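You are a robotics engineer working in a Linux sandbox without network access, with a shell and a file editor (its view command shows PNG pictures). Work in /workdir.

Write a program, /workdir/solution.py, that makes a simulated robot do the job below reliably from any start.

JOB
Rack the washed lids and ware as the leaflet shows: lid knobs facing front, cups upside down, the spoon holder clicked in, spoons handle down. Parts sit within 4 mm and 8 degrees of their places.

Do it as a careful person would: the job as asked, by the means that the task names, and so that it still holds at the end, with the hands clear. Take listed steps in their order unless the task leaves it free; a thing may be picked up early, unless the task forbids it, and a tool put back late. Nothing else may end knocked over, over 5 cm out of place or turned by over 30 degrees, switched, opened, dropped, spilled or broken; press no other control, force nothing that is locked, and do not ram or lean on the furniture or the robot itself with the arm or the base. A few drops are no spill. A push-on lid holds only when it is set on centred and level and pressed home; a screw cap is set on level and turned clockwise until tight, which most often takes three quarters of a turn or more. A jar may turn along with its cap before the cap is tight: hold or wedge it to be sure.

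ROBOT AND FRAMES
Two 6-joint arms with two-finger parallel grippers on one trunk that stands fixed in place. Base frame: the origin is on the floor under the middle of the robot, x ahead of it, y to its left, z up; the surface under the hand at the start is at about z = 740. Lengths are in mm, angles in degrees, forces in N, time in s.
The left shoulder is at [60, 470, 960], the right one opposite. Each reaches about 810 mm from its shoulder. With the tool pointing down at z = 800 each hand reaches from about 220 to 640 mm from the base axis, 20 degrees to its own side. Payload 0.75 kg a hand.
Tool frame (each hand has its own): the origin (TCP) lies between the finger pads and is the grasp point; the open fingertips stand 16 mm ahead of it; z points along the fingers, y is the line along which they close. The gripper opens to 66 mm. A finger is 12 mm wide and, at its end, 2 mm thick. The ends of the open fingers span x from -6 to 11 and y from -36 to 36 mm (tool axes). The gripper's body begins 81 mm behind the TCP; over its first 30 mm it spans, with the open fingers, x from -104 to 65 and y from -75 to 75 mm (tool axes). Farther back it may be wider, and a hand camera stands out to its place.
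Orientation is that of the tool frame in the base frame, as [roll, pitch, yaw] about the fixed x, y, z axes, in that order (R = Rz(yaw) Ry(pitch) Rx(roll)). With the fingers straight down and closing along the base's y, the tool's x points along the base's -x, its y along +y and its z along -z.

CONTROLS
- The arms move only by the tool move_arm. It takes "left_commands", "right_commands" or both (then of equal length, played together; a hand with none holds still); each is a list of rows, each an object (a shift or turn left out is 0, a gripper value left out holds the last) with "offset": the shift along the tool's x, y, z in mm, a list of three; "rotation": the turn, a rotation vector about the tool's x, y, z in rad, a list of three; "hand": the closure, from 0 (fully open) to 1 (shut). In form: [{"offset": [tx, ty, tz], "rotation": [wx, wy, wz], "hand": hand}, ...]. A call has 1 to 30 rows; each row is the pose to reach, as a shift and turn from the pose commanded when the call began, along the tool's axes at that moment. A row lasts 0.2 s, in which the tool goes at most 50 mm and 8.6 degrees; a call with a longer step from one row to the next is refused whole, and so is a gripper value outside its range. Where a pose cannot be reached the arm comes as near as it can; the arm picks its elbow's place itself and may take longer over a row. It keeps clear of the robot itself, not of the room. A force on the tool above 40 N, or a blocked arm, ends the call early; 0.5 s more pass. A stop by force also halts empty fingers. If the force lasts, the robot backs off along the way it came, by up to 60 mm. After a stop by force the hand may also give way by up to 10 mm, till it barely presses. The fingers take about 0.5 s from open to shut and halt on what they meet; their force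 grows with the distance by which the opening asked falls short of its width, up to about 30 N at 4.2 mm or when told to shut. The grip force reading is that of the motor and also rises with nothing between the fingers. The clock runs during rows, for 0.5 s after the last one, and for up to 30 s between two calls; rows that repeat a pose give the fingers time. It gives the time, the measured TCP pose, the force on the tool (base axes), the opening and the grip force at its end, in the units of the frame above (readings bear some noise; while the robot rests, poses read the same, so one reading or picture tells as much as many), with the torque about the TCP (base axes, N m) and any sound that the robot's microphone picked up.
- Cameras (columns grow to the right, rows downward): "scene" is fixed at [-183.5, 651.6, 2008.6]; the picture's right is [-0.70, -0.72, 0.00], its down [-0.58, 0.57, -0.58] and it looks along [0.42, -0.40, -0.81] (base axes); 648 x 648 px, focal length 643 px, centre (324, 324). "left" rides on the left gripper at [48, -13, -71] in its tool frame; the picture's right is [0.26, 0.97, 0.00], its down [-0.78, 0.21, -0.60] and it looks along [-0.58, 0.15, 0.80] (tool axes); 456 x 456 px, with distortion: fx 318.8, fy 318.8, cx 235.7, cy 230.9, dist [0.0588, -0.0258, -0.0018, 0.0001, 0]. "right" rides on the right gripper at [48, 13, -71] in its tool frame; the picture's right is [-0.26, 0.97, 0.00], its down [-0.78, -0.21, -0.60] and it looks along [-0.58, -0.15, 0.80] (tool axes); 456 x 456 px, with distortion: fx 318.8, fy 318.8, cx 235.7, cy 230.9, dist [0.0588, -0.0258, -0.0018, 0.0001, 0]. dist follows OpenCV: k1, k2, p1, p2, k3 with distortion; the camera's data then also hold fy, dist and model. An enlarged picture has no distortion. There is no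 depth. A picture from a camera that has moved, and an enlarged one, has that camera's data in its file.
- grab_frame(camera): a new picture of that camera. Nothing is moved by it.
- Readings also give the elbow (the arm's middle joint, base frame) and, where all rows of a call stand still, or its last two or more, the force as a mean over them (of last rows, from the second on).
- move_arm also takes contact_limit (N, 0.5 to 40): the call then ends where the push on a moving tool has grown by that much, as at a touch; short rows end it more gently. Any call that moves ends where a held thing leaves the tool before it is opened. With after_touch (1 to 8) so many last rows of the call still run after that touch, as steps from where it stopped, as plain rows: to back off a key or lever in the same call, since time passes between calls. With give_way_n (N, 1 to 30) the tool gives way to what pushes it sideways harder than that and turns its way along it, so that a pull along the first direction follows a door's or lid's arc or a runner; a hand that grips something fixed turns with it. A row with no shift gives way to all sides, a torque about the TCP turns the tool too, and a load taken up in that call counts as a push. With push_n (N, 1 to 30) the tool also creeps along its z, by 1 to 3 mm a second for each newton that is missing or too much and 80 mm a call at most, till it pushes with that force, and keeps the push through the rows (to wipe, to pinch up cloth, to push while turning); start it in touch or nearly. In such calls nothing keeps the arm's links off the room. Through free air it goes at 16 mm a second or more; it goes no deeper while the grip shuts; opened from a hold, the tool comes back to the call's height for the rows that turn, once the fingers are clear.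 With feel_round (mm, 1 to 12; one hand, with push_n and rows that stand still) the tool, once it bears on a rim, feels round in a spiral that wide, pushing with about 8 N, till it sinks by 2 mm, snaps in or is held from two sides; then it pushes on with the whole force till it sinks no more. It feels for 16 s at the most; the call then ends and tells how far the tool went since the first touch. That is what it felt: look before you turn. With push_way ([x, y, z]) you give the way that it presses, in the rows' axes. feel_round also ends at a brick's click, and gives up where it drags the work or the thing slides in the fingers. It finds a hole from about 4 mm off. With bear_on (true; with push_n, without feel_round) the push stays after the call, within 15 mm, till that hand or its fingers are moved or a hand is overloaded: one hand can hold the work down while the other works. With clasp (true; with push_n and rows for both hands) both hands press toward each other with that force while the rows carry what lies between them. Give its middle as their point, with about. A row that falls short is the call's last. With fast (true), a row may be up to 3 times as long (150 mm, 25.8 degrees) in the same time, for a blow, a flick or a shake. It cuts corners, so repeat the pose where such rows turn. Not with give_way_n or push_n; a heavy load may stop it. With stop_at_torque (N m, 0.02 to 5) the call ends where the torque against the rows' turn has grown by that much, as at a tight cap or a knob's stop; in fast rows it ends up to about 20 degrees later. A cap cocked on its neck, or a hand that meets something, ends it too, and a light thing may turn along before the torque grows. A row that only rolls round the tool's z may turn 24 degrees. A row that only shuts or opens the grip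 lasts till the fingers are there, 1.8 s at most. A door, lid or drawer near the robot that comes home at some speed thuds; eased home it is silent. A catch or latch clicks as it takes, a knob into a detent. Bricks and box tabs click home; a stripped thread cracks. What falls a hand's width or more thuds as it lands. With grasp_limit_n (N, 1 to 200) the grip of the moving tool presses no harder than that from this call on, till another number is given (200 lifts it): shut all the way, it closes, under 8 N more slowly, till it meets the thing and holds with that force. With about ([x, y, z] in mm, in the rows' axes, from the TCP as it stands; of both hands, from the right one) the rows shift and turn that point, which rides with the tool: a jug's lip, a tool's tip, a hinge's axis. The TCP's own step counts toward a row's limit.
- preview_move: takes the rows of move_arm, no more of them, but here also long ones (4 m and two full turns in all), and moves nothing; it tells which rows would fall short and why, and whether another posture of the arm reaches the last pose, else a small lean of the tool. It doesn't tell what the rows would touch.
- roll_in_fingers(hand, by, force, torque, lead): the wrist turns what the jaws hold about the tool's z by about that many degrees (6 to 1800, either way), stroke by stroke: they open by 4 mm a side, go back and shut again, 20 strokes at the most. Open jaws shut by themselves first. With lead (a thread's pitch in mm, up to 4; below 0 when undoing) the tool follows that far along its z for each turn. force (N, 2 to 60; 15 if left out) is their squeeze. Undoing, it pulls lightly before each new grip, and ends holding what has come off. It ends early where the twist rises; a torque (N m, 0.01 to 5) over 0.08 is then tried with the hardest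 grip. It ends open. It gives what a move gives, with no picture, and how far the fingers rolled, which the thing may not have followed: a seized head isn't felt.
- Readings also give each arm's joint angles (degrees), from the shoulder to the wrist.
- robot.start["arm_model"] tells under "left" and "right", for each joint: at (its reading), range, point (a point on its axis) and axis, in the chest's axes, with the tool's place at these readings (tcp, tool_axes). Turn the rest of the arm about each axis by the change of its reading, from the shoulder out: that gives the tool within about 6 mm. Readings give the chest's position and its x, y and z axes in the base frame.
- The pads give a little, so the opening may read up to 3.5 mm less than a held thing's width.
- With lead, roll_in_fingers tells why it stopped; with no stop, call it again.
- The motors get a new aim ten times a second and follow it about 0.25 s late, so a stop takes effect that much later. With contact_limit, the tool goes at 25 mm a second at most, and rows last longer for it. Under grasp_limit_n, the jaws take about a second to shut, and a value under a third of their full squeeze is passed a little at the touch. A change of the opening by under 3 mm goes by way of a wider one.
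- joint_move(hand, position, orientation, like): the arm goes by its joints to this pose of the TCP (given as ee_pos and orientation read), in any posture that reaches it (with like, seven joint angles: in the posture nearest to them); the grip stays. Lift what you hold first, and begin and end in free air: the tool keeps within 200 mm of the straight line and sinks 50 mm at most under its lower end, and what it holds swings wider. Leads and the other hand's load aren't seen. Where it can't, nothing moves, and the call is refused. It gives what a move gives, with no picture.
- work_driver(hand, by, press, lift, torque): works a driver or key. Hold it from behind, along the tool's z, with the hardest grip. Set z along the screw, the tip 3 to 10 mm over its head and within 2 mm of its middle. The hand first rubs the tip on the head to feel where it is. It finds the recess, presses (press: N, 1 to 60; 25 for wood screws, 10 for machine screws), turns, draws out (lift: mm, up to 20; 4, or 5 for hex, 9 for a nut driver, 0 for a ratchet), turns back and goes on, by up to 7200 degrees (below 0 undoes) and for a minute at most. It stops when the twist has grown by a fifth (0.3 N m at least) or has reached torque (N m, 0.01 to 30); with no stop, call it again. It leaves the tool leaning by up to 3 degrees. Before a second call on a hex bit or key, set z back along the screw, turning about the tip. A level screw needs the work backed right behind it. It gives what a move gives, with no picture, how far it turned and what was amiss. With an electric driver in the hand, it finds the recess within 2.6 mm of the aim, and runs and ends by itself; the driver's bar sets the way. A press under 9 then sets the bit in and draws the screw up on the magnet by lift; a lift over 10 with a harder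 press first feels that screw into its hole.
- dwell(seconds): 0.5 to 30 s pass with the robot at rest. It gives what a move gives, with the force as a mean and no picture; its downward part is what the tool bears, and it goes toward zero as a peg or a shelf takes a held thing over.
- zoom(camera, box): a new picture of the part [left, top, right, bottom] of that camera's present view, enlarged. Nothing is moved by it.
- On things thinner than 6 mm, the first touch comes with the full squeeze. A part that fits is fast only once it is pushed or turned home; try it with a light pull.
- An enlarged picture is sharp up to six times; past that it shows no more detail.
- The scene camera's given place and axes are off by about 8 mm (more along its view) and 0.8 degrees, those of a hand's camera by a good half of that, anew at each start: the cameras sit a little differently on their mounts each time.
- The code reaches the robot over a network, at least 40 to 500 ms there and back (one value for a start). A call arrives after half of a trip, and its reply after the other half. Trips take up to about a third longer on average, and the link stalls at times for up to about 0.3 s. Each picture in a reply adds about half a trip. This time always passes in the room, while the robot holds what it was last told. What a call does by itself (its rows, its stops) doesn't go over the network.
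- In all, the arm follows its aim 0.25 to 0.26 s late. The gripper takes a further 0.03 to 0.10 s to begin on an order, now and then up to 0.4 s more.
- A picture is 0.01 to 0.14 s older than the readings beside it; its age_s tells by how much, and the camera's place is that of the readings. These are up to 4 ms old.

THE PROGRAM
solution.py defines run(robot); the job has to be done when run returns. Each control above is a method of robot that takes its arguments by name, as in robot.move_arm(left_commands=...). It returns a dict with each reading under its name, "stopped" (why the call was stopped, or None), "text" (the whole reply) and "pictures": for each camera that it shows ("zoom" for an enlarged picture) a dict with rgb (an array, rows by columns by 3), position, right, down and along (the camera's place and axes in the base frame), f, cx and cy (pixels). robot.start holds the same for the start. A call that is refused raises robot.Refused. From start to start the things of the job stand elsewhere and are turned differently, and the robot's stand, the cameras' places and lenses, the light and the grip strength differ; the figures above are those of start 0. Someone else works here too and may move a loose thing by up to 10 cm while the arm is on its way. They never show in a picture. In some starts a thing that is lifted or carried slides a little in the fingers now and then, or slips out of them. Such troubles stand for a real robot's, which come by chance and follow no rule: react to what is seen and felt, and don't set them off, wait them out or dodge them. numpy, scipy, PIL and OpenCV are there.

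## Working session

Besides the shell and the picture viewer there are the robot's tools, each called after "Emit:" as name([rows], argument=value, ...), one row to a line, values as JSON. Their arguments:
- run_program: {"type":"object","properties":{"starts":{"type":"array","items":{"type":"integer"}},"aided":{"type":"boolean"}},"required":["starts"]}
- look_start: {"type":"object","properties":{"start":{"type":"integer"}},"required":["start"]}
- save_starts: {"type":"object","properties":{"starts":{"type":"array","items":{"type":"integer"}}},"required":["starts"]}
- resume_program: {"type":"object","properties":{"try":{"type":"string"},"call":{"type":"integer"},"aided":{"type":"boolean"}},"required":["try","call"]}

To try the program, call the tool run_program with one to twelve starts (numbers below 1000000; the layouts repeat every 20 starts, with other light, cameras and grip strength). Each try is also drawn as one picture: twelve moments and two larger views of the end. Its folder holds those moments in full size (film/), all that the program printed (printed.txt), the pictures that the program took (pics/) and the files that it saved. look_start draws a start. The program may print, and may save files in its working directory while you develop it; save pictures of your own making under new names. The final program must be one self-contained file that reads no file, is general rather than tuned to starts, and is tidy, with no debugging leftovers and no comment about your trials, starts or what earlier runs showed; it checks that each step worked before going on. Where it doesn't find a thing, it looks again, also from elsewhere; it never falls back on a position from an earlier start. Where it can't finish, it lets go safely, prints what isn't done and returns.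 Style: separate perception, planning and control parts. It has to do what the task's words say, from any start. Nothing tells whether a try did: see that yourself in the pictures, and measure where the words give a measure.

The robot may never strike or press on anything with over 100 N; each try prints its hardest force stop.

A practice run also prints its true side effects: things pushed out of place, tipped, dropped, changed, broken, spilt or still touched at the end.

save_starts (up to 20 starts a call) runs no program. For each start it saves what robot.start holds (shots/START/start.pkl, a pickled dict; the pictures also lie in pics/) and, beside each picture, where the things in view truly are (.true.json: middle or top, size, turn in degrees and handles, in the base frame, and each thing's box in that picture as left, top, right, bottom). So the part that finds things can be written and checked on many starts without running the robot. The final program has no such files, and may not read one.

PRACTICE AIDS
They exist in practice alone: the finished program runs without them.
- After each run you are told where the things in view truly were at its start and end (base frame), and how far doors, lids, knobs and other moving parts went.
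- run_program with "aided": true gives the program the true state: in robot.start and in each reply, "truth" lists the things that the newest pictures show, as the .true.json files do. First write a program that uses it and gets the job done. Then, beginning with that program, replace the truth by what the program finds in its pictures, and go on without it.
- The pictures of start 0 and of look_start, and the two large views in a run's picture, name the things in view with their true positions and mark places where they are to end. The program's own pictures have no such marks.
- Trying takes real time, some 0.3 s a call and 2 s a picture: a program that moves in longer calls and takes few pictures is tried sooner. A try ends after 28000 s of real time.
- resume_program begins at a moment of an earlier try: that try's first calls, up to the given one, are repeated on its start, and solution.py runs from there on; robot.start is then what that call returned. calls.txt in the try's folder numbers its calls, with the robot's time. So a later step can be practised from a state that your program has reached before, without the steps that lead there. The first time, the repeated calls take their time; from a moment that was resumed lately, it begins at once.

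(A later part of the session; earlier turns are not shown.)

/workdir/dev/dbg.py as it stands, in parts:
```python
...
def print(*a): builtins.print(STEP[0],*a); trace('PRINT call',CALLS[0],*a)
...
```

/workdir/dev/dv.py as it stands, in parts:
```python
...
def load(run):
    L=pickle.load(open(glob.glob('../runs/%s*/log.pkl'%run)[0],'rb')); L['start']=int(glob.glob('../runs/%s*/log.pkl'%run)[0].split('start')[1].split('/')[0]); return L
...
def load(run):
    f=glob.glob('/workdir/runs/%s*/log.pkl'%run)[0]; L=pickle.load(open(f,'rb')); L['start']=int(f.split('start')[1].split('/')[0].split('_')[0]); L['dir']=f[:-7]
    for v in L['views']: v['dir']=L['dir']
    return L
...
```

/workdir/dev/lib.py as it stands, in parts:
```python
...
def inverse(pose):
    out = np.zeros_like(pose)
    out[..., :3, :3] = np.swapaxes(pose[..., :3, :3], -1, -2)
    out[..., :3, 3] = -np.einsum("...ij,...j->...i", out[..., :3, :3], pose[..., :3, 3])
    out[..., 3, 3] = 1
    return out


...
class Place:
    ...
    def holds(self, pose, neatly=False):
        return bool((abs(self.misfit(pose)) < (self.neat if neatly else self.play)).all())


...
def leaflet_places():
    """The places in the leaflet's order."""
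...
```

View /tmp/a.png

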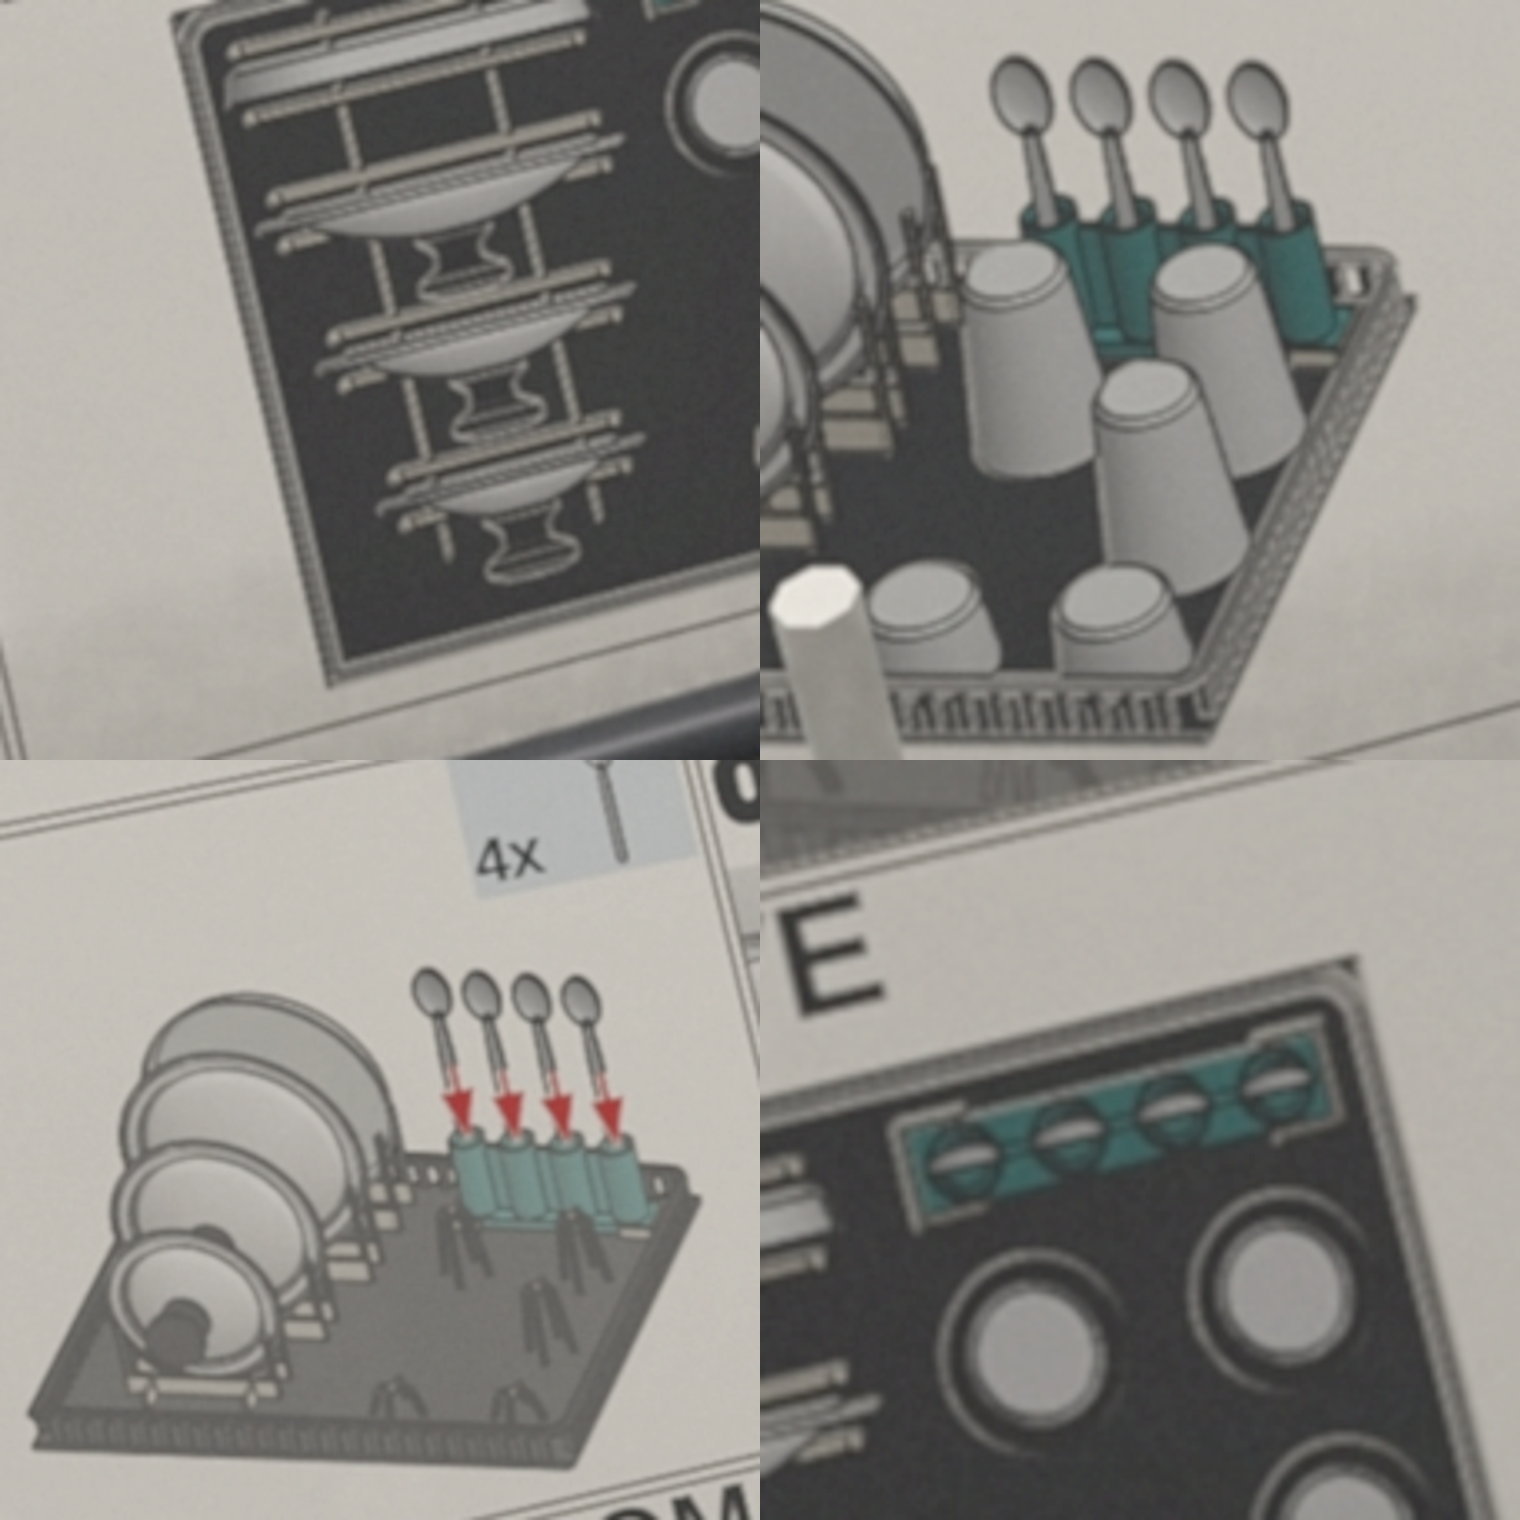

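```bash
cd /workdir/runs; awk '/STEP 5 /,/STEP 7 /' 029_start108/trace.txt | cut -c1-230 | head -90; cat ../dev/src/20_robot.py | sed -n 60,125p
```

```text
STEP 5 spoon call 322 t 775 cpu 574
  fit#88 c326 fit_unmoved spoon [111, 110] sup 0.94 {0: 91, 1: 97} seen 1.8 tw [-0.4  0.2  0.2 -0.1 -0.  -0.2]
  fit#89 c330 fit_unmoved spoon [112, 111, 110] sup 0.91 {0: 85, 1: 90, 2: 98} seen 2.8 tw [ 0.1 -0.2  0.3 -0.1  0.   0. ]
  settle [ 0.5 -2.9  4.9] -> [-0.  -0.  -0.8] 2 calls
  shut c335 right: width 25.4 force 20.4 az 91 el 60 [   3.   28.  122.   50.   40. -129.]
  fit#90 c338 find_held spoon [113, 114] sup 0.92 {0: 87, 1: 100} seen 1.4 tw [-1.1  0.4 -2.4 -1.   0.5  0.8]
 > carry right to tube 1 [646.1 -33.5  91.2] c338
  fit#91 c343 find_held spoon [115, 116] sup 0.83 {0: 76, 1: 91} seen 1.6 tw [ 0.7 -0.2  0.9 -0.  -0.5 -0.3]
  fit#92 c343 find_held spoon [115, 116] sup 0.84 {0: 82, 1: 86} seen 1.6 tw [-1.7 -0.6  2.9  1.2 -0.5 -1.3]
  settle [ 0.1  0.2 -4.1] -> [ 0.3 -0.4  0.5] 2 calls
  down c353 62:(0.5 0.3 1.2|4) 54:(-0.9 0.3 -0.5|3) 46:(-0.5 0.7 0.3|5) 38:(-0.6 -0.0 -1.4|4) 31:(-0.5 1.1 -1.4|4) 23:(-0.2 -0.6 -1.5|3) 15:(-0.2 -1.7 -1.5|4) 7:(-0.1 0.8 0.5|4)
  fit#93 c355 find_held spoon [117, 118] sup 0.80 {0: 71, 1: 91} seen 0.9 tw [ 1.8  0.1 -1.  -0.8 -0.1  0.6]
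  fit#94 c355 find_held spoon [117, 118] sup 0.63 {0: 81, 1: 42} seen 1.2 tw [-10.7  -0.3  -6.4  -8.9  18.6  -4.4]
  fit#95 c355 <genexpr> spoon [117, 118] sup 0.81 {0: 71, 1: 94} seen 0.9 tw [ 2.6  0.5 -2.3 -1.9 30.2  0.9]
  fit#96 c355 <genexpr> spoon [117, 118] sup 0.79 {0: 84, 1: 56} seen 1.0 tw [ 8.1 -0.3  4.8  4.1  3.7 -1.9]
  fit#97 c355 <genexpr> spoon [117, 118] sup 0.66 {0: 82, 1: 47} seen 1.0 tw [-16.2   0.5  -0.4  -2.   78.8  -8.6]
  fit#98 c355 <genexpr> spoon [117, 118] sup 0.69 {0: 77, 1: 45} seen 1.2 tw [ 13.8   0.1  -2.8  -8.2 -27.4  25. ]
  fit#99 c355 <genexpr> spoon [117, 118] sup 0.74 {0: 78, 1: 50} seen 0.8 tw [  3.8   1.   14.3   4.3 -54.5   0.8]
  fit#100 c355 <genexpr> spoon [117, 118] sup 0.74 {0: 81, 1: 37} seen 1.0 tw [  7.2   0.6   6.4   2.1 -56.9   1.5]
  settle [0.  1.8 2.4] -> [-0.   0.4 -1. ] 2 calls
  down c359 4:(1.2 1.6 2.0|4) 0:(1.0 0.8 3.0|4)
 > let_go right c359
  fit#101 c365 move_on spoon [119, 120, 121] sup 0.85 {0: 77, 1: 96, 2: 87} seen 1.6 tw [-2.1  0.3  0.5 -1.5 -0.3 -0.5]
  RESULT 5 tube 1 OK [1.8 1.9 1.2 4.4] yaw 5
STEP 6 spoon call 365 t 848 cpu 579
  fit#102 c370 fit_unmoved spoon [123, 122] sup 0.97 {0: 95, 1: 97} seen 2.0 tw [ 0.4  0.2  0.6 -0.1 -0.1 -0.2]
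  fit#103 c374 fit_unmoved spoon [124, 123, 122] sup 0.95 {0: 95, 1: 93, 2: 96} seen 2.7 tw [-0.2  0.   0.1 -0.  -0.1  0. ]
  settle [ 0.5 -0.3  5.6] -> [-0.6  0.8 -0.2] 4 calls
  shut c381 right: width 7.6 force 21.2 az 90 el 80 [ 18.  31. 108.  15.  40.  96.]
  fit#104 c384 find_held spoon [125, 126] sup 0.98 {0: 100, 1: 95} seen 0.5 tw [-0.8  0.3  1.1 -0.3  0.4 -0.7]
 > carry right to tube 2 [647.9 -69.4  91.2] c384
  fit#105 c390 find_held spoon [127, 128, 129] sup 0.92 {0: 100, 1: 95, 2: 86} seen 1.7 tw [ 0.5 -0.2 -0.4  1.5 -1.9  0.7]
  settle [ 0.7  0.7 -2.3] -> [-0.7 -0.2 -1.9] 1 calls
  down c399 62:(-0.9 1.0 -0.9|4) 54:(-0.8 0.3 -0.2|5) 46:(0.4 -1.4 -0.6|5) 39:(1.1 0.5 2.1|5) 31:(-0.1 -0.6 -0.5|5) 23:(1.0 -0.4 0.8|5) 15:(0.6 -0.2 0.6|6) 7:(-0.5 -0.1 -0.1|6)
  fit#106 c401 find_held spoon [130, 131] sup 0.90 {0: 100, 1: 87} seen 0.7 tw [ 0.5  0.1 -0.1  0.7 -0.2  0.1]
  settle [-0.3  0.5 -1.1] -> [-0.3  0.5 -1.1] 0 calls
  down c403 4:(-0.6 0.7 -1.1|3) 0:(-0.2 0.4 -0.5|6)
 > let_go right c403
  fit#107 c409 move_on spoon [132, 133, 134] sup 0.86 {0: 88, 1: 89, 2: 76} seen 1.4 tw [-0.4  0.2 -3.7 -0.2  5.4 -0.6]
  fit#108 c414 sight spoon [136, 135] sup 0.89 {0: 83, 1: 94} seen 1.2 tw [-0.1 -0.  -0.7  1.3 -0.3 -0.4]
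  fit#109 c417 sight spoon [137, 136, 135] sup 0.89 {0: 88, 1: 83, 2: 94} seen 1.7 tw [ 0.2 -0.1 -0.1 -0.  -0.1  0.1]
  settle [-4.1 -1.7  1.7] -> [ 0.6 -0.   0. ] 2 calls
  shut c422 right: width 7.6 force 20.1 az 10 el 18 [  43.   59.   63. -107.   32.  122.]
  fit#110 c425 find_held spoon [138, 139] sup 0.97 {0: 100, 1: 94} seen 0.7 tw [-0.2 -0.  -0.7  0.8  0.4 -0.8]
 > carry right to tube 2 [647.9 -69.4  91.2] c425
  fit#111 c430 find_held spoon [140, 141, 142] sup 0.91 {0: 100, 1: 92, 2: 87} seen 1.6 tw [ 0.6 -0.  -0.5 -0.5  0.4  0.4]
  settle [0.2 0.9 0.9] -> [0.2 0.9 0.9] 0 calls
  down c438 62:(0.2 -1.1 0.3|4) 54:(-0.1 -1.1 -0.0|5) 46:(0.2 1.3 -0.2|6) 39:(0.2 1.5 1.1|6) 31:(-0.2 0.5 0.7|5) 23:(0.6 -0.6 -0.3|6) 15:(-0.6 0.7 -0.3|7) 7:(-0.0 0.5 1.1|7)
  fit#112 c440 find_held spoon [143, 144] sup 0.92 {0: 100, 1: 89} seen 0.7 tw [ 0.1 -0.   0.3 -0.2 -0.5  0.1]
  settle [1.  1.2 0.6] -> [ 0.3 -0.4 -0.5] 2 calls
  down c444 4:(0.3 -0.3 0.6|6) 0:(0.5 0.2 0.2|7)
 > let_go right c444
  fit#113 c450 move_on spoon [145, 146, 147] sup 0.87 {0: 93, 1: 81, 2: 85} seen 1.4 tw [-1.4  0.7 -3.9  0.7  6.5  0.7]
  fit#114 c455 sight spoon [149, 148] sup 0.86 {0: 84, 1: 87} seen 1.2 tw [-0.1 -0.1 -0.5  1.4 -0.2 -0.5]
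  fit#115 c458 sight spoon [150, 149, 148] sup 0.90 {0: 95, 1: 84, 2: 90} seen 1.7 tw [ 0.1 -0.1 -0.1  0.3 -0.1  0.1]
  settle [-4.8 -1.   1.9] -> [-0.6 -0.  -0.7] 1 calls
  shut c462 right: width 7.6 force 21.0 az 11 el 19 [  42.   58.   63. -106.   31.  119.]
  fit#116 c465 find_held spoon [151, 152] sup 0.98 {0: 100, 1: 97} seen 0.7 tw [-1.5  0.1 -0.7  1.6 -0.9 -1. ]
 > carry right to tube 2 [647.9 -69.4  91.2] c465
  fit#117 c470 find_held spoon [153, 154, 155] sup 0.87 {0: 92, 1: 87, 2: 85} seen 1.7 tw [-0.3 -0.1 -0.6 -0.5  1.6  0.3]
  settle [-3.3  0.3 -0.9] -> [ 0.3 -0.1  0.1] 1 calls
  down c479 62:(0.6 -0.3 0.4|5) 54:(0.5 -0.5 1.4|5) 46:(-0.5 -0.0 -1.0|5) 39:(-0.6 0.3 -0.6|5) 31:(-1.2 0.3 0.0|7) 23:(0.2 -0.1 -0.2|6) 15:(0.5 0.3 1.5|5) 7:(0.3 -0.0 -0.2|6)
  fit#118 c481 find_held spoon [156, 157] sup 0.93 {1: 92} seen 0.5 tw [ 1.   0.1  0.6  1.1 -1.5 -0.2]
  settle [ 2.5  0.4 -1.6] -> [ 0.4  0.2 -1.5] 1 calls
  down c484 4:(-0.2 -0.3 -2.9|4) 0:(0.1 0.1 -0.5|6)
 > let_go right c484
  fit#119 c490 move_on spoon [158, 159, 160] sup 0.90 {0: 93, 1: 87, 2: 89} seen 1.4 tw [-0.9  0.5 -3.9  3.2  6.4  0.9]
  RESULT 6 tube 2 OK [-2.7 -0.9 -0.4  9.4] yaw 3
STEP 7 spoon call 490 t 1024 cpu 592
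    elbow = 180 + bend - np.arccos((upper ** 2 + FOREARM ** 2 - span ** 2) / (2 * upper * FOREARM)) / DEG
    rest = rot_y(90 - shoulder - elbow) @ rot_z(-waist) @ pose @ rot_y(-90)
    return np.stack([np.stack([waist, shoulder, elbow,
                               np.arctan2(sign * rest[..., 1, 0], -sign * rest[..., 2, 0]) / DEG,
                               sign * np.arccos(np.clip(rest[..., 0, 0], -1, 1)) / DEG,
                               np.arctan2(sign * rest[..., 0, 1], sign * rest[..., 0, 2]) / DEG], -1)
                     for sign in (1, -1)], -2)


def nearest_joints(pose, near):
    """The posture for a pose that is nearest to the given one, its rolls unwrapped towards it."""
    options = near + (solve_joints(pose) - near + 180) % 360 - 180
    return options[np.argmin(np.nan_to_num(abs(options - near).sum(1), nan=1e9))]


def gravity_torques(joints):
    """What the arm's own weight puts on each joint, in N m."""
    poses = link_poses(joints)
    torques = np.zeros(6)
    for link, mass, centre in LINK_MASSES:
        levers = (apply(poses[link], centre) - poses[:link + 1, :3, 3]) / 1000
        axes = poses[np.arange(link + 1), :3, JOINT_AXES[:link + 1]]
        torques[:link + 1] += (np.cross(levers, [0, 0, -9.81 * mass]) * axes).sum(1)
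    return torques


def finger_struts(opening):
    """Each finger is a wedge-shaped frame of two struts. Gives their tips, middles and roots in the tool frame."""
    return [np.array([[tip, sign * (opening / 2 + 1.3), 14.0], [middle, sign * (opening / 2 + 7), -10],
                      [root, sign * (opening / 2 + 16), -52]])
            for sign in (-1, 1) for tip, middle, root in ((-1.0, -7.0, -18.0), (6.0, 12.0, 26.0))]


def finger_balls(opening):
    parts = []
    for tip, middle, root in finger_struts(opening):
        parts += [ball_chain(tip, middle, 2.0, 5.5, 7)[:-1], ball_chain(middle, root, 5.5, 10.0, 6)]
    side = opening / 2 + 15
    return np.vstack(parts + [np.c_[grid([-10, 16], [-side, side], [-68]), np.full(4, 13)]])


def hand_balls(side):
    """The gripper without its fingers: rail, motor, bracket and camera."""
    return np.vstack([np.c_[grid([-10, 14], np.linspace(-60, 60, 7), [-92]), np.full(14, 19)],
                      np.c_[grid([-21, 25], [-69, 69], [-83, -101]), np.full(8, 9)],
                      ball_chain([0, 0, -120], [0, 0, -200], 35, 36, 4), [[-48, 0, -120, 20]],
                      np.c_[grid([-91, -72], [-9, 9], [-110, -126]), np.full(8, 18)],
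                      ball_chain([32, 13 * MIRROR[side], -85], [55, 13 * MIRROR[side], -81], 10, 14, 2)])


def hand_solids(opening):
    """The gripper as something that blocks the view, in the tool frame."""
    parts = [Solids.box([-28, -76, -108], [32, 76, -76]), Solids.box([-108, -23, -140], [-40, 23, -95]),
             Solids.rod([0, 0, -108], [0, 0, -200], 35)]
    for tip, middle, root in finger_struts(opening):
        parts += [Solids.rod(tip + 3 * EZ, (tip + middle) / 2, 4.5), Solids.rod((tip + middle) / 2, middle, 7),
                  Solids.rod(middle, (middle + root) / 2, 9.5), Solids.rod((middle + root) / 2, root - 12 * EZ, 12)]
    return Solids.join(parts)


def limb_ends(links):
    """Upper arm, elbow and forearm as (start, end, radius), from the link poses."""
    bend = apply(links[1], [0, 0, UPPER_ARM])
    points = links[:, :3, 3]
    return [(points[1], bend, 40), (bend, points[2], 50), (points[2], apply(links[2], [240, 0, 0]), 42),
            (apply(links[2], [200, 0, 0]), apply(links[3], [125, 0, 0]), 46)]
```

```bash
cd /workdir/dev; cat p9.py | head -60; cat sim.py; cat build.sh
```

```text
def fill(self,place):
    side='right'; arm=self.arms[side]; th=[t for t in self.room.things if t.kind=='holder'][0]
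    arm.set_opening(0.0)
    g=Grips(pinches([0,0,62],0,range(-30,46,15))+[p for az in (60,90,120) for p in pinches([0,0,62],0,range(-30,46,15),0.5,rot_z(az))],rot_z([0,180]),1.0,1.0)
    c,tools=plan_transfer(arm.body,g,[Station(self.room.rack@place.pose,10,self.room.near_work([th]))])
    tool=tools[0]; print(c,tool[:3,:3])
    self.go(side,arm.body.solve(shift(z=30)@tool))
    arm.settle(shift(z=9)@tool,1.0,FINGER_END)
    for h in range(4,-30,-3):
        arm.slide(shift(z=h)@tool); print(h,arm.miss(tool,FINGER_END)[0],arm.reply[side+'_ft_force'])
        if 'click' in arm.reply['text']: break
    self.cameras.take('left',th.points(),25)
    arm.slide(shift(z=30)@tool)
    arm.set_opening(50)
    th.pose=Fit(th.shape,self.room.rack@place.pose,[2.5,2.5,2.5,4,4,4],self.watch(side,th),self.room.near_work([th])).pose
Job.fill=fill
"""Dry run of the job logic: ideal kinematic robot, perception replaced by the truth (no physics)."""
from dv import *
import lib, traceback
start=int(sys.argv[1]); S=pickle.load(open('/workdir/shots/%d/start.pkl'%start,'rb'))
T={}
for n in ('scene','left','right'):
    for t in json.load(open('/workdir/shots/%d/pics/000_%s.true.json'%(start,n)))['things']: T[(t['name'],tuple(t['centre']))]=t
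r=[t for t in T.values() if t['name']=='draining rack'][0]; R=shift(r['centre'][0],r['centre'][1])@rot_z(r['yaw']+90)
things=[(KIND[t['name']],shift(t['centre'][0],t['centre'][1],t['foot_top_z'][0]-740 if KIND[t['name']]!='spoon' else t['centre'][2]-740)@rot_z(t['yaw'])) for t in T.values() if t['name'] in KIND]
class Rob:
    start=S
    class Refused(Exception): pass
rows=[0]; pics=[0]
def play(self,aims): rows[0]+=len(aims)+2.5; self.aim=aims[-1]; self.mind_load()
def follow(self,path):
    if np.isnan(path).any(): raise Setback('cannot reach')
    rows[0]+=len(path)+2.5; self.readings=path[-1]; self.mind_load()
Arm.follow=follow; Arm.take_command=lambda self:None; Arm.pause=lambda self:None
def set_opening(self,o): self.width=o if o else W[0]
W=[0]; Arm.set_opening=set_opening
ap=Job.approach
def approach(self,*a):
    tool,grip=ap(self,*a); W[0]=grip.width-1; return tool,grip
Job.approach=approach
def take(self,name,points=None,border=0,without=None):
    pics[0]+=1; c=self.camera(name,without); return c
Cameras.take=take
def prepare(self):
    self.calibration.first_rack=self.room.rack=R; self.cameras.scene_trusted=True
    for s in SIDES: self.stand_by(s)
    self.room.things=[Thing(k,p) for k,p in things]; self.room.surveyed=True
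Job.prepare=prepare; Job.sight=lambda *a:True; lib.is_gone=lambda *a:False; Job.check_grip=lambda *a:True; Job.survey=lambda *a:None
def inspect(self,side,thing):
    self.watch(side,thing)
    if thing.kind=='holder': thing.pose=self.room.rack@thing.place.pose
    if 'lid' in thing.kind and self.seated(thing): thing.pose=shift(*apply(thing.pose,[0,0,0]))@thing.pose@shift(*-apply(thing.pose,[0,0,0])*0)@np.eye(4) if 0 else thing.pose
Job.inspect=inspect; Job.review=lambda s:None; Job.seek=lambda s,t:setattr(t,'lost',False) or True
ld=Arm.let_down
pp=lib.plan_path; M=[]
def plan_path(body,s,g,o,m):
    t=time.time(); r=pp(body,s,g,o,m)
    if r is None: M.append('%.0f(%.0fs)'%(m,time.time()-t))
    return r
lib.plan_path=plan_path
fl=Job.fill
def fill(self,place):
    t=time.time(); M.clear(); legs.clear(); fl(self,place); out.append('%s:%s%s'%(place.kind[:2],''.join(legs),' '+','.join(M) if M else ''))
legs=[]; out=[]; ca=Job.carry
def carry(self,side,st): legs.append(side[0].upper()+('' if st.place else '^' if st.taker else '.')); return ca(self,side,st)
Job.carry=carry; Job.fill=fill
t=time.time(); run(Rob); print(start,len(things),' '.join(out),'| rows %d pics %d cpu %.0f'%(rows[0],pics[0],time.time()-t))
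#!/bin/bash
# build.sh [extra files]: sources (+ development files) -> solution.py
cd /workdir/dev; cat src/*.py > lib.py; cat lib.py "$@" > ../solution.py; python3 -c "import ast;ast.parse(open('/workdir/solution.py').read())"
```

```bash
cd /workdir/dev; cat > st1.py <<'E'
"""support stats per kind for fits of things that are in the rack (true pose known good)"""
from dv import *
PL=leaflet_places(); S={}
for d in sorted(glob.glob('/workdir/runs/%s_start*'%sys.argv[1])):
    L=load(d.split('/')[-1]); R=inverse(L['rack'])
    for f in L['fits']:
        if f['kind']=='rack' or not f['search']: continue
        inplace=any(p.kind==f['kind'] and p.holds(R@f['pose']) for p in PL)
        held=f['pivot'] is not None
        if f['by'] in('<genexpr>','<listcomp>','seek','find_lost'): continue
        S.setdefault((f['kind'],f['by'],inplace),[]).append((f['support'],f['seen']))
for k in sorted(S):
    a=np.array(S[k]); print(k,len(a),'sup',np.percentile(a[:,0],[0,5,25,50,100]),'seen',np.percentile(a[:,1],[0,5,50]))
E
python3 st1.py 029
```

```text
('bowl', '_', True) 24 sup [0.78 0.78 0.8  0.83 0.88] seen [3.6  3.71 4.47]
('bowl', 'find_held', False) 75 sup [0.56 0.83 0.86 0.88 0.94] seen [0.93 0.94 1.67]
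('bowl', 'find_held', True) 2 sup [0.86 0.87 0.87 0.87 0.88] seen [1.66 1.66 1.67]
('bowl', 'find_things', False) 25 sup [0.63 0.7  0.75 0.8  0.86] seen [2.11 2.15 3.  ]
('bowl', 'fit_unmoved', False) 51 sup [0.   0.7  0.83 0.88 0.93] seen [1.   1.94 2.  ]
('bowl', 'fit_unmoved', True) 2 sup [0.84 0.84 0.85 0.86 0.89] seen [2.   2.05 2.5 ]
('bowl', 'move_on', True) 25 sup [0.82 0.84 0.87 0.9  0.94] seen [1.83 1.88 2.52]
('holder', '_', True) 12 sup [0.76 0.77 0.8  0.81 0.84] seen [2.23 2.42 2.83]
('holder', 'click_in', True) 12 sup [0.91 0.92 0.93 0.93 0.96] seen [1.52 1.67 2.  ]
('holder', 'find_held', False) 54 sup [0.78 0.82 0.85 0.91 0.97] seen [0.36 0.69 1.31]
('holder', 'find_things', False) 12 sup [0.88 0.88 0.89 0.89 0.92] seen [2.97 2.99 3.78]
('holder', 'fit_unmoved', False) 24 sup [0.89 0.89 0.91 0.93 0.97] seen [0.98 1.09 2.  ]
('holder', 'move_on', False) 2 sup [0.56 0.58 0.65 0.73 0.9 ] seen [1.83 1.83 1.84]
('holder', 'move_on', True) 12 sup [0.9  0.9  0.92 0.93 0.96] seen [1.62 1.63 2.09]
('holder', 'sight', False) 2 sup [0.87 0.87 0.88 0.88 0.89] seen [1.99 2.03 2.46]
('large lid', '_', True) 11 sup [0.66 0.67 0.7  0.74 0.83] seen [2.95 3.01 3.72]
('large lid', 'find_held', False) 52 sup [0.76 0.77 0.79 0.81 0.99] seen [0.68 0.82 1.43]
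('large lid', 'find_things', False) 12 sup [0.8  0.8  0.84 0.85 0.94] seen [3.25 3.52 3.96]
('large lid', 'fit_unmoved', False) 24 sup [0.87 0.88 0.92 0.93 1.  ] seen [1.13 1.62 2.  ]
('large lid', 'move_on', True) 14 sup [0.74 0.74 0.81 0.82 0.89] seen [1.59 1.62 2.14]
('medium lid', '_', True) 7 sup [0.66 0.67 0.7  0.7  0.74] seen [3.4  3.44 3.62]
('medium lid', 'find_held', False) 39 sup [0.75 0.78 0.84 0.88 0.99] seen [0.54 0.77 1.46]
('medium lid', 'find_things', False) 12 sup [0.83 0.84 0.86 0.89 0.92] seen [2.69 2.85 3.  ]
('medium lid', 'fit_unmoved', False) 25 sup [0.76 0.85 0.91 0.93 0.96] seen [1.52 1.67 2.28]
('medium lid', 'move_on', True) 17 sup [0.73 0.74 0.76 0.77 0.85] seen [1.65 1.66 2.61]
('plate', '_', True) 12 sup [0.77 0.77 0.78 0.79 0.83] seen [2.27 2.43 3.04]
('plate', 'find_held', False) 52 sup [0.65 0.73 0.8  0.85 1.  ] seen [0.5  0.56 1.02]
('plate', 'find_things', False) 13 sup [0.9  0.91 0.93 0.94 0.97] seen [2.65 2.82 3.9 ]
('plate', 'fit_unmoved', False) 26 sup [0.93 0.94 0.95 0.95 0.97] seen [1.77 1.89 2.01]
('plate', 'move_on', True) 12 sup [0.78 0.81 0.86 0.87 0.89] seen [1.13 1.15 1.77]
('small lid', '_', True) 10 sup [0.66 0.66 0.67 0.71 0.78] seen [2.98 3.23 4.11]
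('small lid', 'find_held', False) 40 sup [0.73 0.75 0.83 0.87 0.97] seen [0.69 0.93 1.59]
('small lid', 'find_things', False) 13 sup [0.84 0.84 0.87 0.89 0.96] seen [2.91 2.96 3.07]
('small lid', 'fit_unmoved', False) 27 sup [0.09 0.27 0.83 0.86 0.95] seen [1.32 1.88 2.76]
('small lid', 'move_on', True) 15 sup [0.74 0.74 0.77 0.82 0.86] seen [1.7  1.71 2.53]
('spoon', '_', True) 40 sup [0.73 0.76 0.78 0.81 0.92] seen [0.74 1.01 2.09]
('spoon', 'find_held', False) 349 sup [0.45 0.78 0.86 0.9  1.  ] seen [0.2  0.48 0.88]
('spoon', 'find_held', True) 10 sup [0.64 0.72 0.83 0.85 1.  ] seen [0.46 0.46 0.49]
('spoon', 'find_things', False) 547 sup [0.41 0.44 0.49 0.53 1.  ] seen [0.22 1.64 3.78]
('spoon', 'fit_unmoved', False) 96 sup [0.86 0.9  0.93 0.94 0.99] seen [1.   1.54 2.  ]
('spoon', 'move_on', False) 1 sup [0.68 0.68 0.68 0.68 0.68] seen [1.8 1.8 1.8]
('spoon', 'move_on', True) 98 sup [0.77 0.84 0.87 0.9  0.96] seen [1.02 1.3  1.67]
('spoon', 'sight', True) 105 sup [0.75 0.82 0.87 0.89 0.95] seen [1.14 1.19 1.22]
('tumbler', '_', True) 36 sup [0.75 0.77 0.8  0.83 0.92] seen [2.3  2.33 4.22]
('tumbler', 'find_held', False) 161 sup [0.73 0.81 0.86 0.89 0.97] seen [0.57 0.94 1.64]
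('tumbler', 'find_held', True) 14 sup [0.77 0.77 0.82 0.85 0.96] seen [1.14 1.22 1.41]
('tumbler', 'find_things', False) 37 sup [0.6  0.64 0.75 0.78 0.87] seen [2.23 2.38 3.34]
('tumbler', 'fit_unmoved', False) 116 sup [0.05 0.72 0.8  0.84 0.94] seen [0.96 1.15 2.  ]
('tumbler', 'fit_unmoved', True) 4 sup [0.8  0.8  0.81 0.83 0.87] seen [1.81 1.84 2.38]
('tumbler', 'move_on', False) 20 sup [0.77 0.8  0.83 0.86 0.9 ] seen [1.8  1.8  2.23]
('tumbler', 'move_on', True) 38 sup [0.78 0.79 0.83 0.86 0.92] seen [1.61 1.69 2.49]
```

```bash
cd /workdir/runs; for s in 102 111; do grep -B7 -A3 "cannot reach" 029_start$s/trace.txt | cut -c1-220 | head -40; echo; done; sed -n '/^class Solids/,$p' ../dev/src/10_geometry.py
```

```text
  fit#74 c370 find_held spoon [106] sup 1.00 {0: 100} seen 0.5 tw [-0.7 -0.1  0.8 -0.2 -1.7 -1.4]
 > carry right to tube 1 [642.9 -11.7  91.2] c370
  fit#75 c376 find_held spoon [107, 108, 109] sup 0.88 {0: 95, 1: 96, 2: 76} seen 2.0 tw [ 1.3 -0.2 -0.1 -2.9  0.9 -0.6]
  settle [-0.4 -0.1 -2.4] -> [-0.4 -0.1 -2.4] 0 calls
  down c379 62:(0.9 -1.4 -2.3|3) 54:(0.7 -0.9 -4.5|2) 46:(0.6 1.7 11.3|-3)
  fit#76 c383 find_held spoon [110, 111] sup 0.87 {0: 93, 1: 83} seen 1.3 tw [ 0.3  0.  -0.3 -1.8 -0.3 -1. ]
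  in fill move_on set_down settle slide follow
PRINT call 383 Trouble: the right arm cannot reach that far.
 > withdraw left c385
 > withdraw right c385
PRINT call 386 Trouble: the right arm cannot reach that far.
 > carry right to tube 1 [642.9 -11.7  91.2] c387
  fit#77 c392 find_held spoon [112, 113, 114] sup 0.85 {0: 92, 1: 96, 2: 71} seen 1.9 tw [-0.4 -0.1  0.6 -1.5  1.  -0.5]
  fit#78 c392 find_held spoon [112, 113, 114] sup 0.86 {0: 92, 1: 98, 2: 73} seen 1.9 tw [-0.3 -0.4  0.3 -4.5  0.8 -1.4]

  fit#82 c425 <genexpr> spoon [120, 121] sup 0.83 {0: 75, 1: 90} seen 0.7 tw [ 0.7  0.9  0.4 -3.4 33.3 -4.8]
  fit#83 c425 <genexpr> spoon [120, 121] sup 0.77 {0: 83, 1: 50} seen 1.0 tw [ 4.8 -0.5  6.4 -2.7 -9.5 12.5]
  fit#84 c425 <genexpr> spoon [120, 121] sup 0.69 {0: 86, 1: 48} seen 1.1 tw [-5.6  0.8 -0.8 -3.4 74.1  1.5]
  fit#85 c425 <genexpr> spoon [120, 121] sup 0.90 {0: 94, 1: 58} seen 1.0 tw [  7.9   0.3  -0.4  12.9 -39.5  15.9]
  fit#86 c425 <genexpr> spoon [120, 121] sup 0.95 {0: 94} seen 0.6 tw [  5.9   0.2   4.    1.7 -69.7   9.7]
  fit#87 c425 <genexpr> spoon [120, 121] sup 0.89 {0: 97, 1: 46} seen 1.0 tw [  6.    0.1   4.    6.1 -68.8  10.2]
  in fill move_on set_down settle slide follow
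PRINT call 425 Trouble: the right arm cannot reach that far.
 > withdraw left c427
 > withdraw right c427
 > put_away right c428

class Solids:
    """A set of boxes and cylinders, for distances and lines of sight. A cylinder's axis is its own z."""

    def __init__(self, poses=(), halves=(), rounds=()):
        self.poses = np.reshape(poses, (-1, 4, 4))
        self.halves = np.reshape(halves, (-1, 3))
        self.rounds = np.array(rounds, bool)

    @staticmethod
    def box(corner, opposite):
        corner, opposite = np.array(corner, float), np.array(opposite, float)
        return Solids(shift(*(corner + opposite) / 2), abs(opposite - corner) / 2, [False])

    @staticmethod
    def rod(start, end, radius):
        start, end = np.array(start, float), np.array(end, float)
        return Solids(frame((start + end) / 2, end - start), [radius, radius, norm(end - start) / 2], [True])

    @staticmethod
    def disc(radius, low, high):
        return Solids.rod([0, 0, low], [0, 0, high], radius)

    @staticmethod
    def join(parts):
        parts = [Solids(), *parts]
        return Solids(*(np.concatenate([getattr(p, key) for p in parts]) for key in ("poses", "halves", "rounds")))

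    def __add__(self, other):
        return Solids.join([self, other])

    def moved(self, pose):
        return Solids(pose @ self.poses, self.halves, self.rounds)

    def grown(self, by):
        return Solids(self.poses, np.maximum(self.halves + by, 0.01), self.rounds)

    def only(self, chosen):
        return Solids(self.poses[chosen], self.halves[chosen], self.rounds[chosen])

    def _local(self, points):
        return (points[None] - self.poses[:, None, :3, 3]) @ self.poses[:, :3, :3]

    def distances(self, points):
        """Signed distance of each point from each solid, as (solids, points)."""
        local = abs(self._local(points))
        local[self.rounds, :, 0] = np.hypot(local[self.rounds, :, 0], local[self.rounds, :, 1])
        local[self.rounds, :, 1] = -1e6
        local -= self.halves[:, None]
        return norm(np.maximum(local, 0), axis=2) + np.minimum(local.max(2), 0)

    def gap(self, balls, far=60.0):
        """The least distance, at most far, from balls given as rows [x, y, z, radius]."""
        if not len(balls) or not len(self.rounds):
            return far
        middle = (balls[:, :3].min(0) + balls[:, :3].max(0)) / 2
        extent = (norm(balls[:, :3] - middle, axis=1) + balls[:, 3]).max()
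        near = self.only(self.distances(middle[None])[:, 0] < extent + far)
        return float((near.distances(balls[:, :3]) - balls[:, 3]).min(initial=far))

    def hide(self, eye, points):
        """Which of the points are hidden from the eye."""
        return self.free_share(eye, points) < 1

    def free_share(self, eye, points):
        """How much of the way from the eye to each point is free."""
        if not len(points) or not len(self.rounds):
            return np.ones(len(points))
        start = self._local(eye[None])
        way = self._local(points) - start
        way[abs(way) < 1e-9] = 1e-9
        first, second = (-self.halves[:, None] - start) / way, (self.halves[:, None] - start) / way
        enter, leave = np.minimum(first, second).max(2), np.maximum(first, second).min(2)
        a = (way[..., :2] ** 2).sum(2)
        b = (way[..., :2] * start[..., :2]).sum(2)
        root = b * b - a * ((start[..., :2] ** 2).sum(2) - self.halves[:, :1] ** 2)
        half = np.sqrt(np.maximum(root, 0))
        rounds = self.rounds[:, None]
        enter = np.where(rounds, np.maximum(enter, (-b - half) / a), enter)
        leave = np.where(rounds, np.minimum(leave, (-b + half) / a), leave)
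        return np.where((enter < leave) & (leave > 0), enter, 1.0).min(0, initial=1.0)


def ball_chain(start, end, first_radius, last_radius, count):
    share = np.linspace(0, 1, count)[:, None]
    return (1 - share) * np.r_[start, first_radius] + share * np.r_[end, last_radius]


def ball_ring(radius, height, ball, count):
    return np.c_[circle(count) * radius + [0, 0, height], np.full(count, ball)]


def move_balls(pose, balls):
    return np.c_[apply(pose, balls[:, :3]), balls[:, 3]]
```

```bash
cd /workdir/runs; grep -h -E "sup 0\.[0-3]" 029_start1*/trace.txt | grep -E "fit_unmoved|is_gone|genexpr> (tum|bowl|.* lid|plate|holder)" | cut -c1-150 | head -30; grep -l "fit_unmoved .* sup 0\.[0-3]" 029_start1*/trace.txt; echo; awk '/STEP 4 /,/STEP 5 /' 029_start104/trace.txt | cut -c1-200 | head -5; grep -n "move_on holder" 029_start1*/trace.txt | cut -c1-170
```

```text
  fit#43 c100 <genexpr> plate [35, 36, 37] sup 0.27 {0: 5, 1: 34, 2: 27} seen 1.9 tw [-2.   0.9  9.7 11.8 23.2  7.1]
  fit#44 c100 <genexpr> plate [35, 36, 37] sup 0.25 {0: 64, 1: 16, 2: 27} seen 1.5 tw [  0.3   1.7  -0.5  -4.7 -70.3  -1.6]
  fit#96 c276 <genexpr> small lid [89, 90, 91] sup 0.23 {0: 17, 1: 33, 2: 15} seen 2.3 tw [-9.2  5.1  2.2  1.3 71.3  1.1]
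  fit#97 c276 <genexpr> small lid [89, 90, 91] sup 0.26 {0: 41, 1: 15, 2: 21} seen 2.1 tw [-13.3   0.9   5.9  -2.3  35.1   4.1]
  fit#127 c336 <genexpr> holder [111] sup 0.20 {0: 19} seen 0.2 tw [-6.2  0.7 -4.7  1.2 12.7  2.2]
  fit#41 c103 <genexpr> plate [35, 36, 37] sup 0.28 {0: 9, 1: 64, 2: 22} seen 1.3 tw [  3.9  -0.9   4.2  -7.7 -25.6   5. ]
  fit#42 c103 <genexpr> plate [35, 36, 37] sup 0.27 {0: 17, 1: 17, 2: 37} seen 2.0 tw [ 1.9 -0.3 -0.5 -2.3 -7.  10.2]
  fit#43 c103 <genexpr> plate [35, 36, 37] sup 0.29 {0: 9, 1: 65, 2: 23} seen 1.3 tw [ 4.  -0.6  4.5 -8.4  4.4  2.8]
  fit#44 c103 <genexpr> plate [35, 36, 37] sup 0.19 {0: 10, 1: 27, 2: 15} seen 1.9 tw [  1.7  -0.8  -0.8   3.1 -11.1  -6.7]
  fit#181 c852 <genexpr> bowl [255, 256, 257] sup 0.38 {0: 57, 1: 32, 2: 19} seen 2.1 tw [ -4.7  -0.7   2.3   0.4 -18.   -0. ]
  fit#182 c852 <genexpr> bowl [255, 256, 257] sup 0.38 {0: 56, 1: 30, 2: 22} seen 2.4 tw [ 0.3  0.7  2.1  1.9 26.3 -0.6]
  fit#184 c852 <genexpr> bowl [255, 256, 257] sup 0.29 {0: 40, 1: 17, 2: 23} seen 2.5 tw [ 4.8 -0.6 10.7 -0.4  6.   7. ]
  fit#154 c949 fit_unmoved bowl [268, 267] sup 0.00 {0: 0, 1: 0} seen 2.0 tw [ 0.  0.  0. -0. -0.  0.]
  fit#155 c954 fit_unmoved bowl [269, 270, 271] sup 0.00 {0: 0, 1: 1, 2: 0} seen 2.9 tw [ 1.3 -0.1  0.5  0.   0.  -0. ]
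  fit#194 c832 fit_unmoved tumbler [258, 257] sup 0.05 {0: 0, 1: 10} seen 2.0 tw [ 0.5  6.8  4.1 -0.1  0.  -0. ]
  fit#195 c837 fit_unmoved tumbler [259, 260, 261] sup 0.07 {0: 6, 1: 9, 2: 5} seen 2.5 tw [ 6.3 -7.4 -1.9  0.   0.   0. ]
  fit#43 c94 <genexpr> plate [35, 36, 37] sup 0.30 {0: 37, 1: 29, 2: 29} seen 1.5 tw [  2.3   3.8 -12.3   2.2  70.8  -0.4]
  fit#44 c94 <genexpr> plate [35, 36, 37] sup 0.16 {0: 7, 1: 23, 2: 9} seen 1.9 tw [  5.7   2.    3.5  10.  -48.1  -0.7]
  fit#60 c265 fit_unmoved small lid [80, 79] sup 0.09 {0: 5, 1: 19} seen 1.3 tw [ 2.  -8.5  0.4  0.1 -0.   0. ]
  fit#61 c270 fit_unmoved small lid [81, 82, 83] sup 0.12 {0: 11, 1: 11, 2: 12} seen 3.0 tw [-7.5 -8.2  0.5  0.1 -0.   0. ]
029_start102/trace.txt
029_start103/trace.txt
029_start111/trace.txt

STEP 4 holder call 244 t 551 cpu 63
  fit#63 c247 fit_unmoved holder [79] sup 0.90 {0: 89} seen 1.0 tw [-0.  -0.3  0.6  0.1 -0.1  0.2]
  fit#64 c251 fit_unmoved holder [80, 79] sup 0.91 {0: 94, 1: 89} seen 1.6 tw [-0.4  0.3  0.4 -0.  -0.  -0. ]
  settle [-1.9  1.3  4.1] -> [-0.4  0.6 -0.4] 1 calls
  shut c255 right: width 22.4 force 32.7 az -25 el 75 [   1.   36.   89.  -10.   41. -148.]
029_start100/trace.txt:192:  fit#132 c375 move_on holder [119, 120, 121] sup 0.90 {0: 83, 1: 91, 2: 92} seen 2.1 tw [ 0.1  0.3 -0.4  0.   0.2  0. ]
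029_start101/trace.txt:127:  fit#73 c294 move_on holder [93, 94] sup 0.93 {0: 96, 1: 91} seen 1.6 tw [ 0.6 -0.3  0.4 -0.5 -0.7  0. ]
029_start102/trace.txt:129:  fit#69 c337 move_on holder [98, 99] sup 0.91 {0: 88, 1: 91} seen 1.6 tw [ 0.9 -0.4  0.2 -0.3 -0.8 -0.3]
029_start103/trace.txt:123:  fit#67 c294 move_on holder [92, 93] sup 0.92 {0: 91, 1: 93} seen 1.6 tw [ 1.  -0.  -0.1  0.  -0.6  0.1]
029_start104/trace.txt:122:  fit#68 c284 move_on holder [88, 89, 90] sup 0.95 {0: 94, 1: 96, 2: 93} seen 2.4 tw [ 1.1 -1.   1.1 -0.2 -1.3 -0. ]
029_start105/trace.txt:143:  fit#88 c317 move_on holder [102, 103] sup 0.92 {0: 86, 1: 94} seen 1.6 tw [ 0.2  0.1 -0.1  0.5  0.   0. ]
029_start106/trace.txt:144:  fit#85 c317 move_on holder [106, 107] sup 0.56 {0: 49, 1: 62} seen 1.8 tw [ -0.3   9.3  -2.5 -12.3   0.1   0.5]
029_start106/trace.txt:145:  fit#86 c317 move_on holder [106, 107] sup 0.90 {0: 87, 1: 92} seen 1.8 tw [ -0.2  -0.5  -0.1 -21.6  -0.   -0.1]
029_start106/trace.txt:167:  fit#96 c392 move_on holder [120, 121, 122] sup 0.96 {0: 96, 1: 94, 2: 96} seen 2.7 tw [-3.1 -0.5  1.3 -0.5  3.3 -0.1]
029_start107/trace.txt:146:  fit#91 c320 move_on holder [102, 103, 104] sup 0.95 {0: 93, 1: 95, 2: 95} seen 2.3 tw [ 0.6  0.5 -0.  -0.1 -0.1  0.1]
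029_start108/trace.txt:141:  fit#86 c302 move_on holder [104, 105, 106] sup 0.95 {0: 90, 1: 97, 2: 96} seen 2.4 tw [-0.4  0.1  0.1 -0.2 -0.  -0.1]
029_start109/trace.txt:125:  fit#67 c304 move_on holder [95, 96, 97] sup 0.93 {0: 87, 1: 97, 2: 94} seen 2.1 tw [ 1.2 -0.7  1.5 -0.3 -1.5 -0. ]
029_start110/trace.txt:164:  fit#106 c363 move_on holder [118, 119, 120] sup 0.92 {0: 84, 1: 95, 2: 95} seen 2.1 tw [-0.8  0.3 -0.   0.2  0.4  0.1]
029_start111/trace.txt:141:  fit#74 c369 move_on holder [106, 107, 108] sup 0.95 {0: 91, 1: 97, 2: 96} seen 2.1 tw [-0.2  0.3 -0.1  0.2  0.7 -0.4]
```

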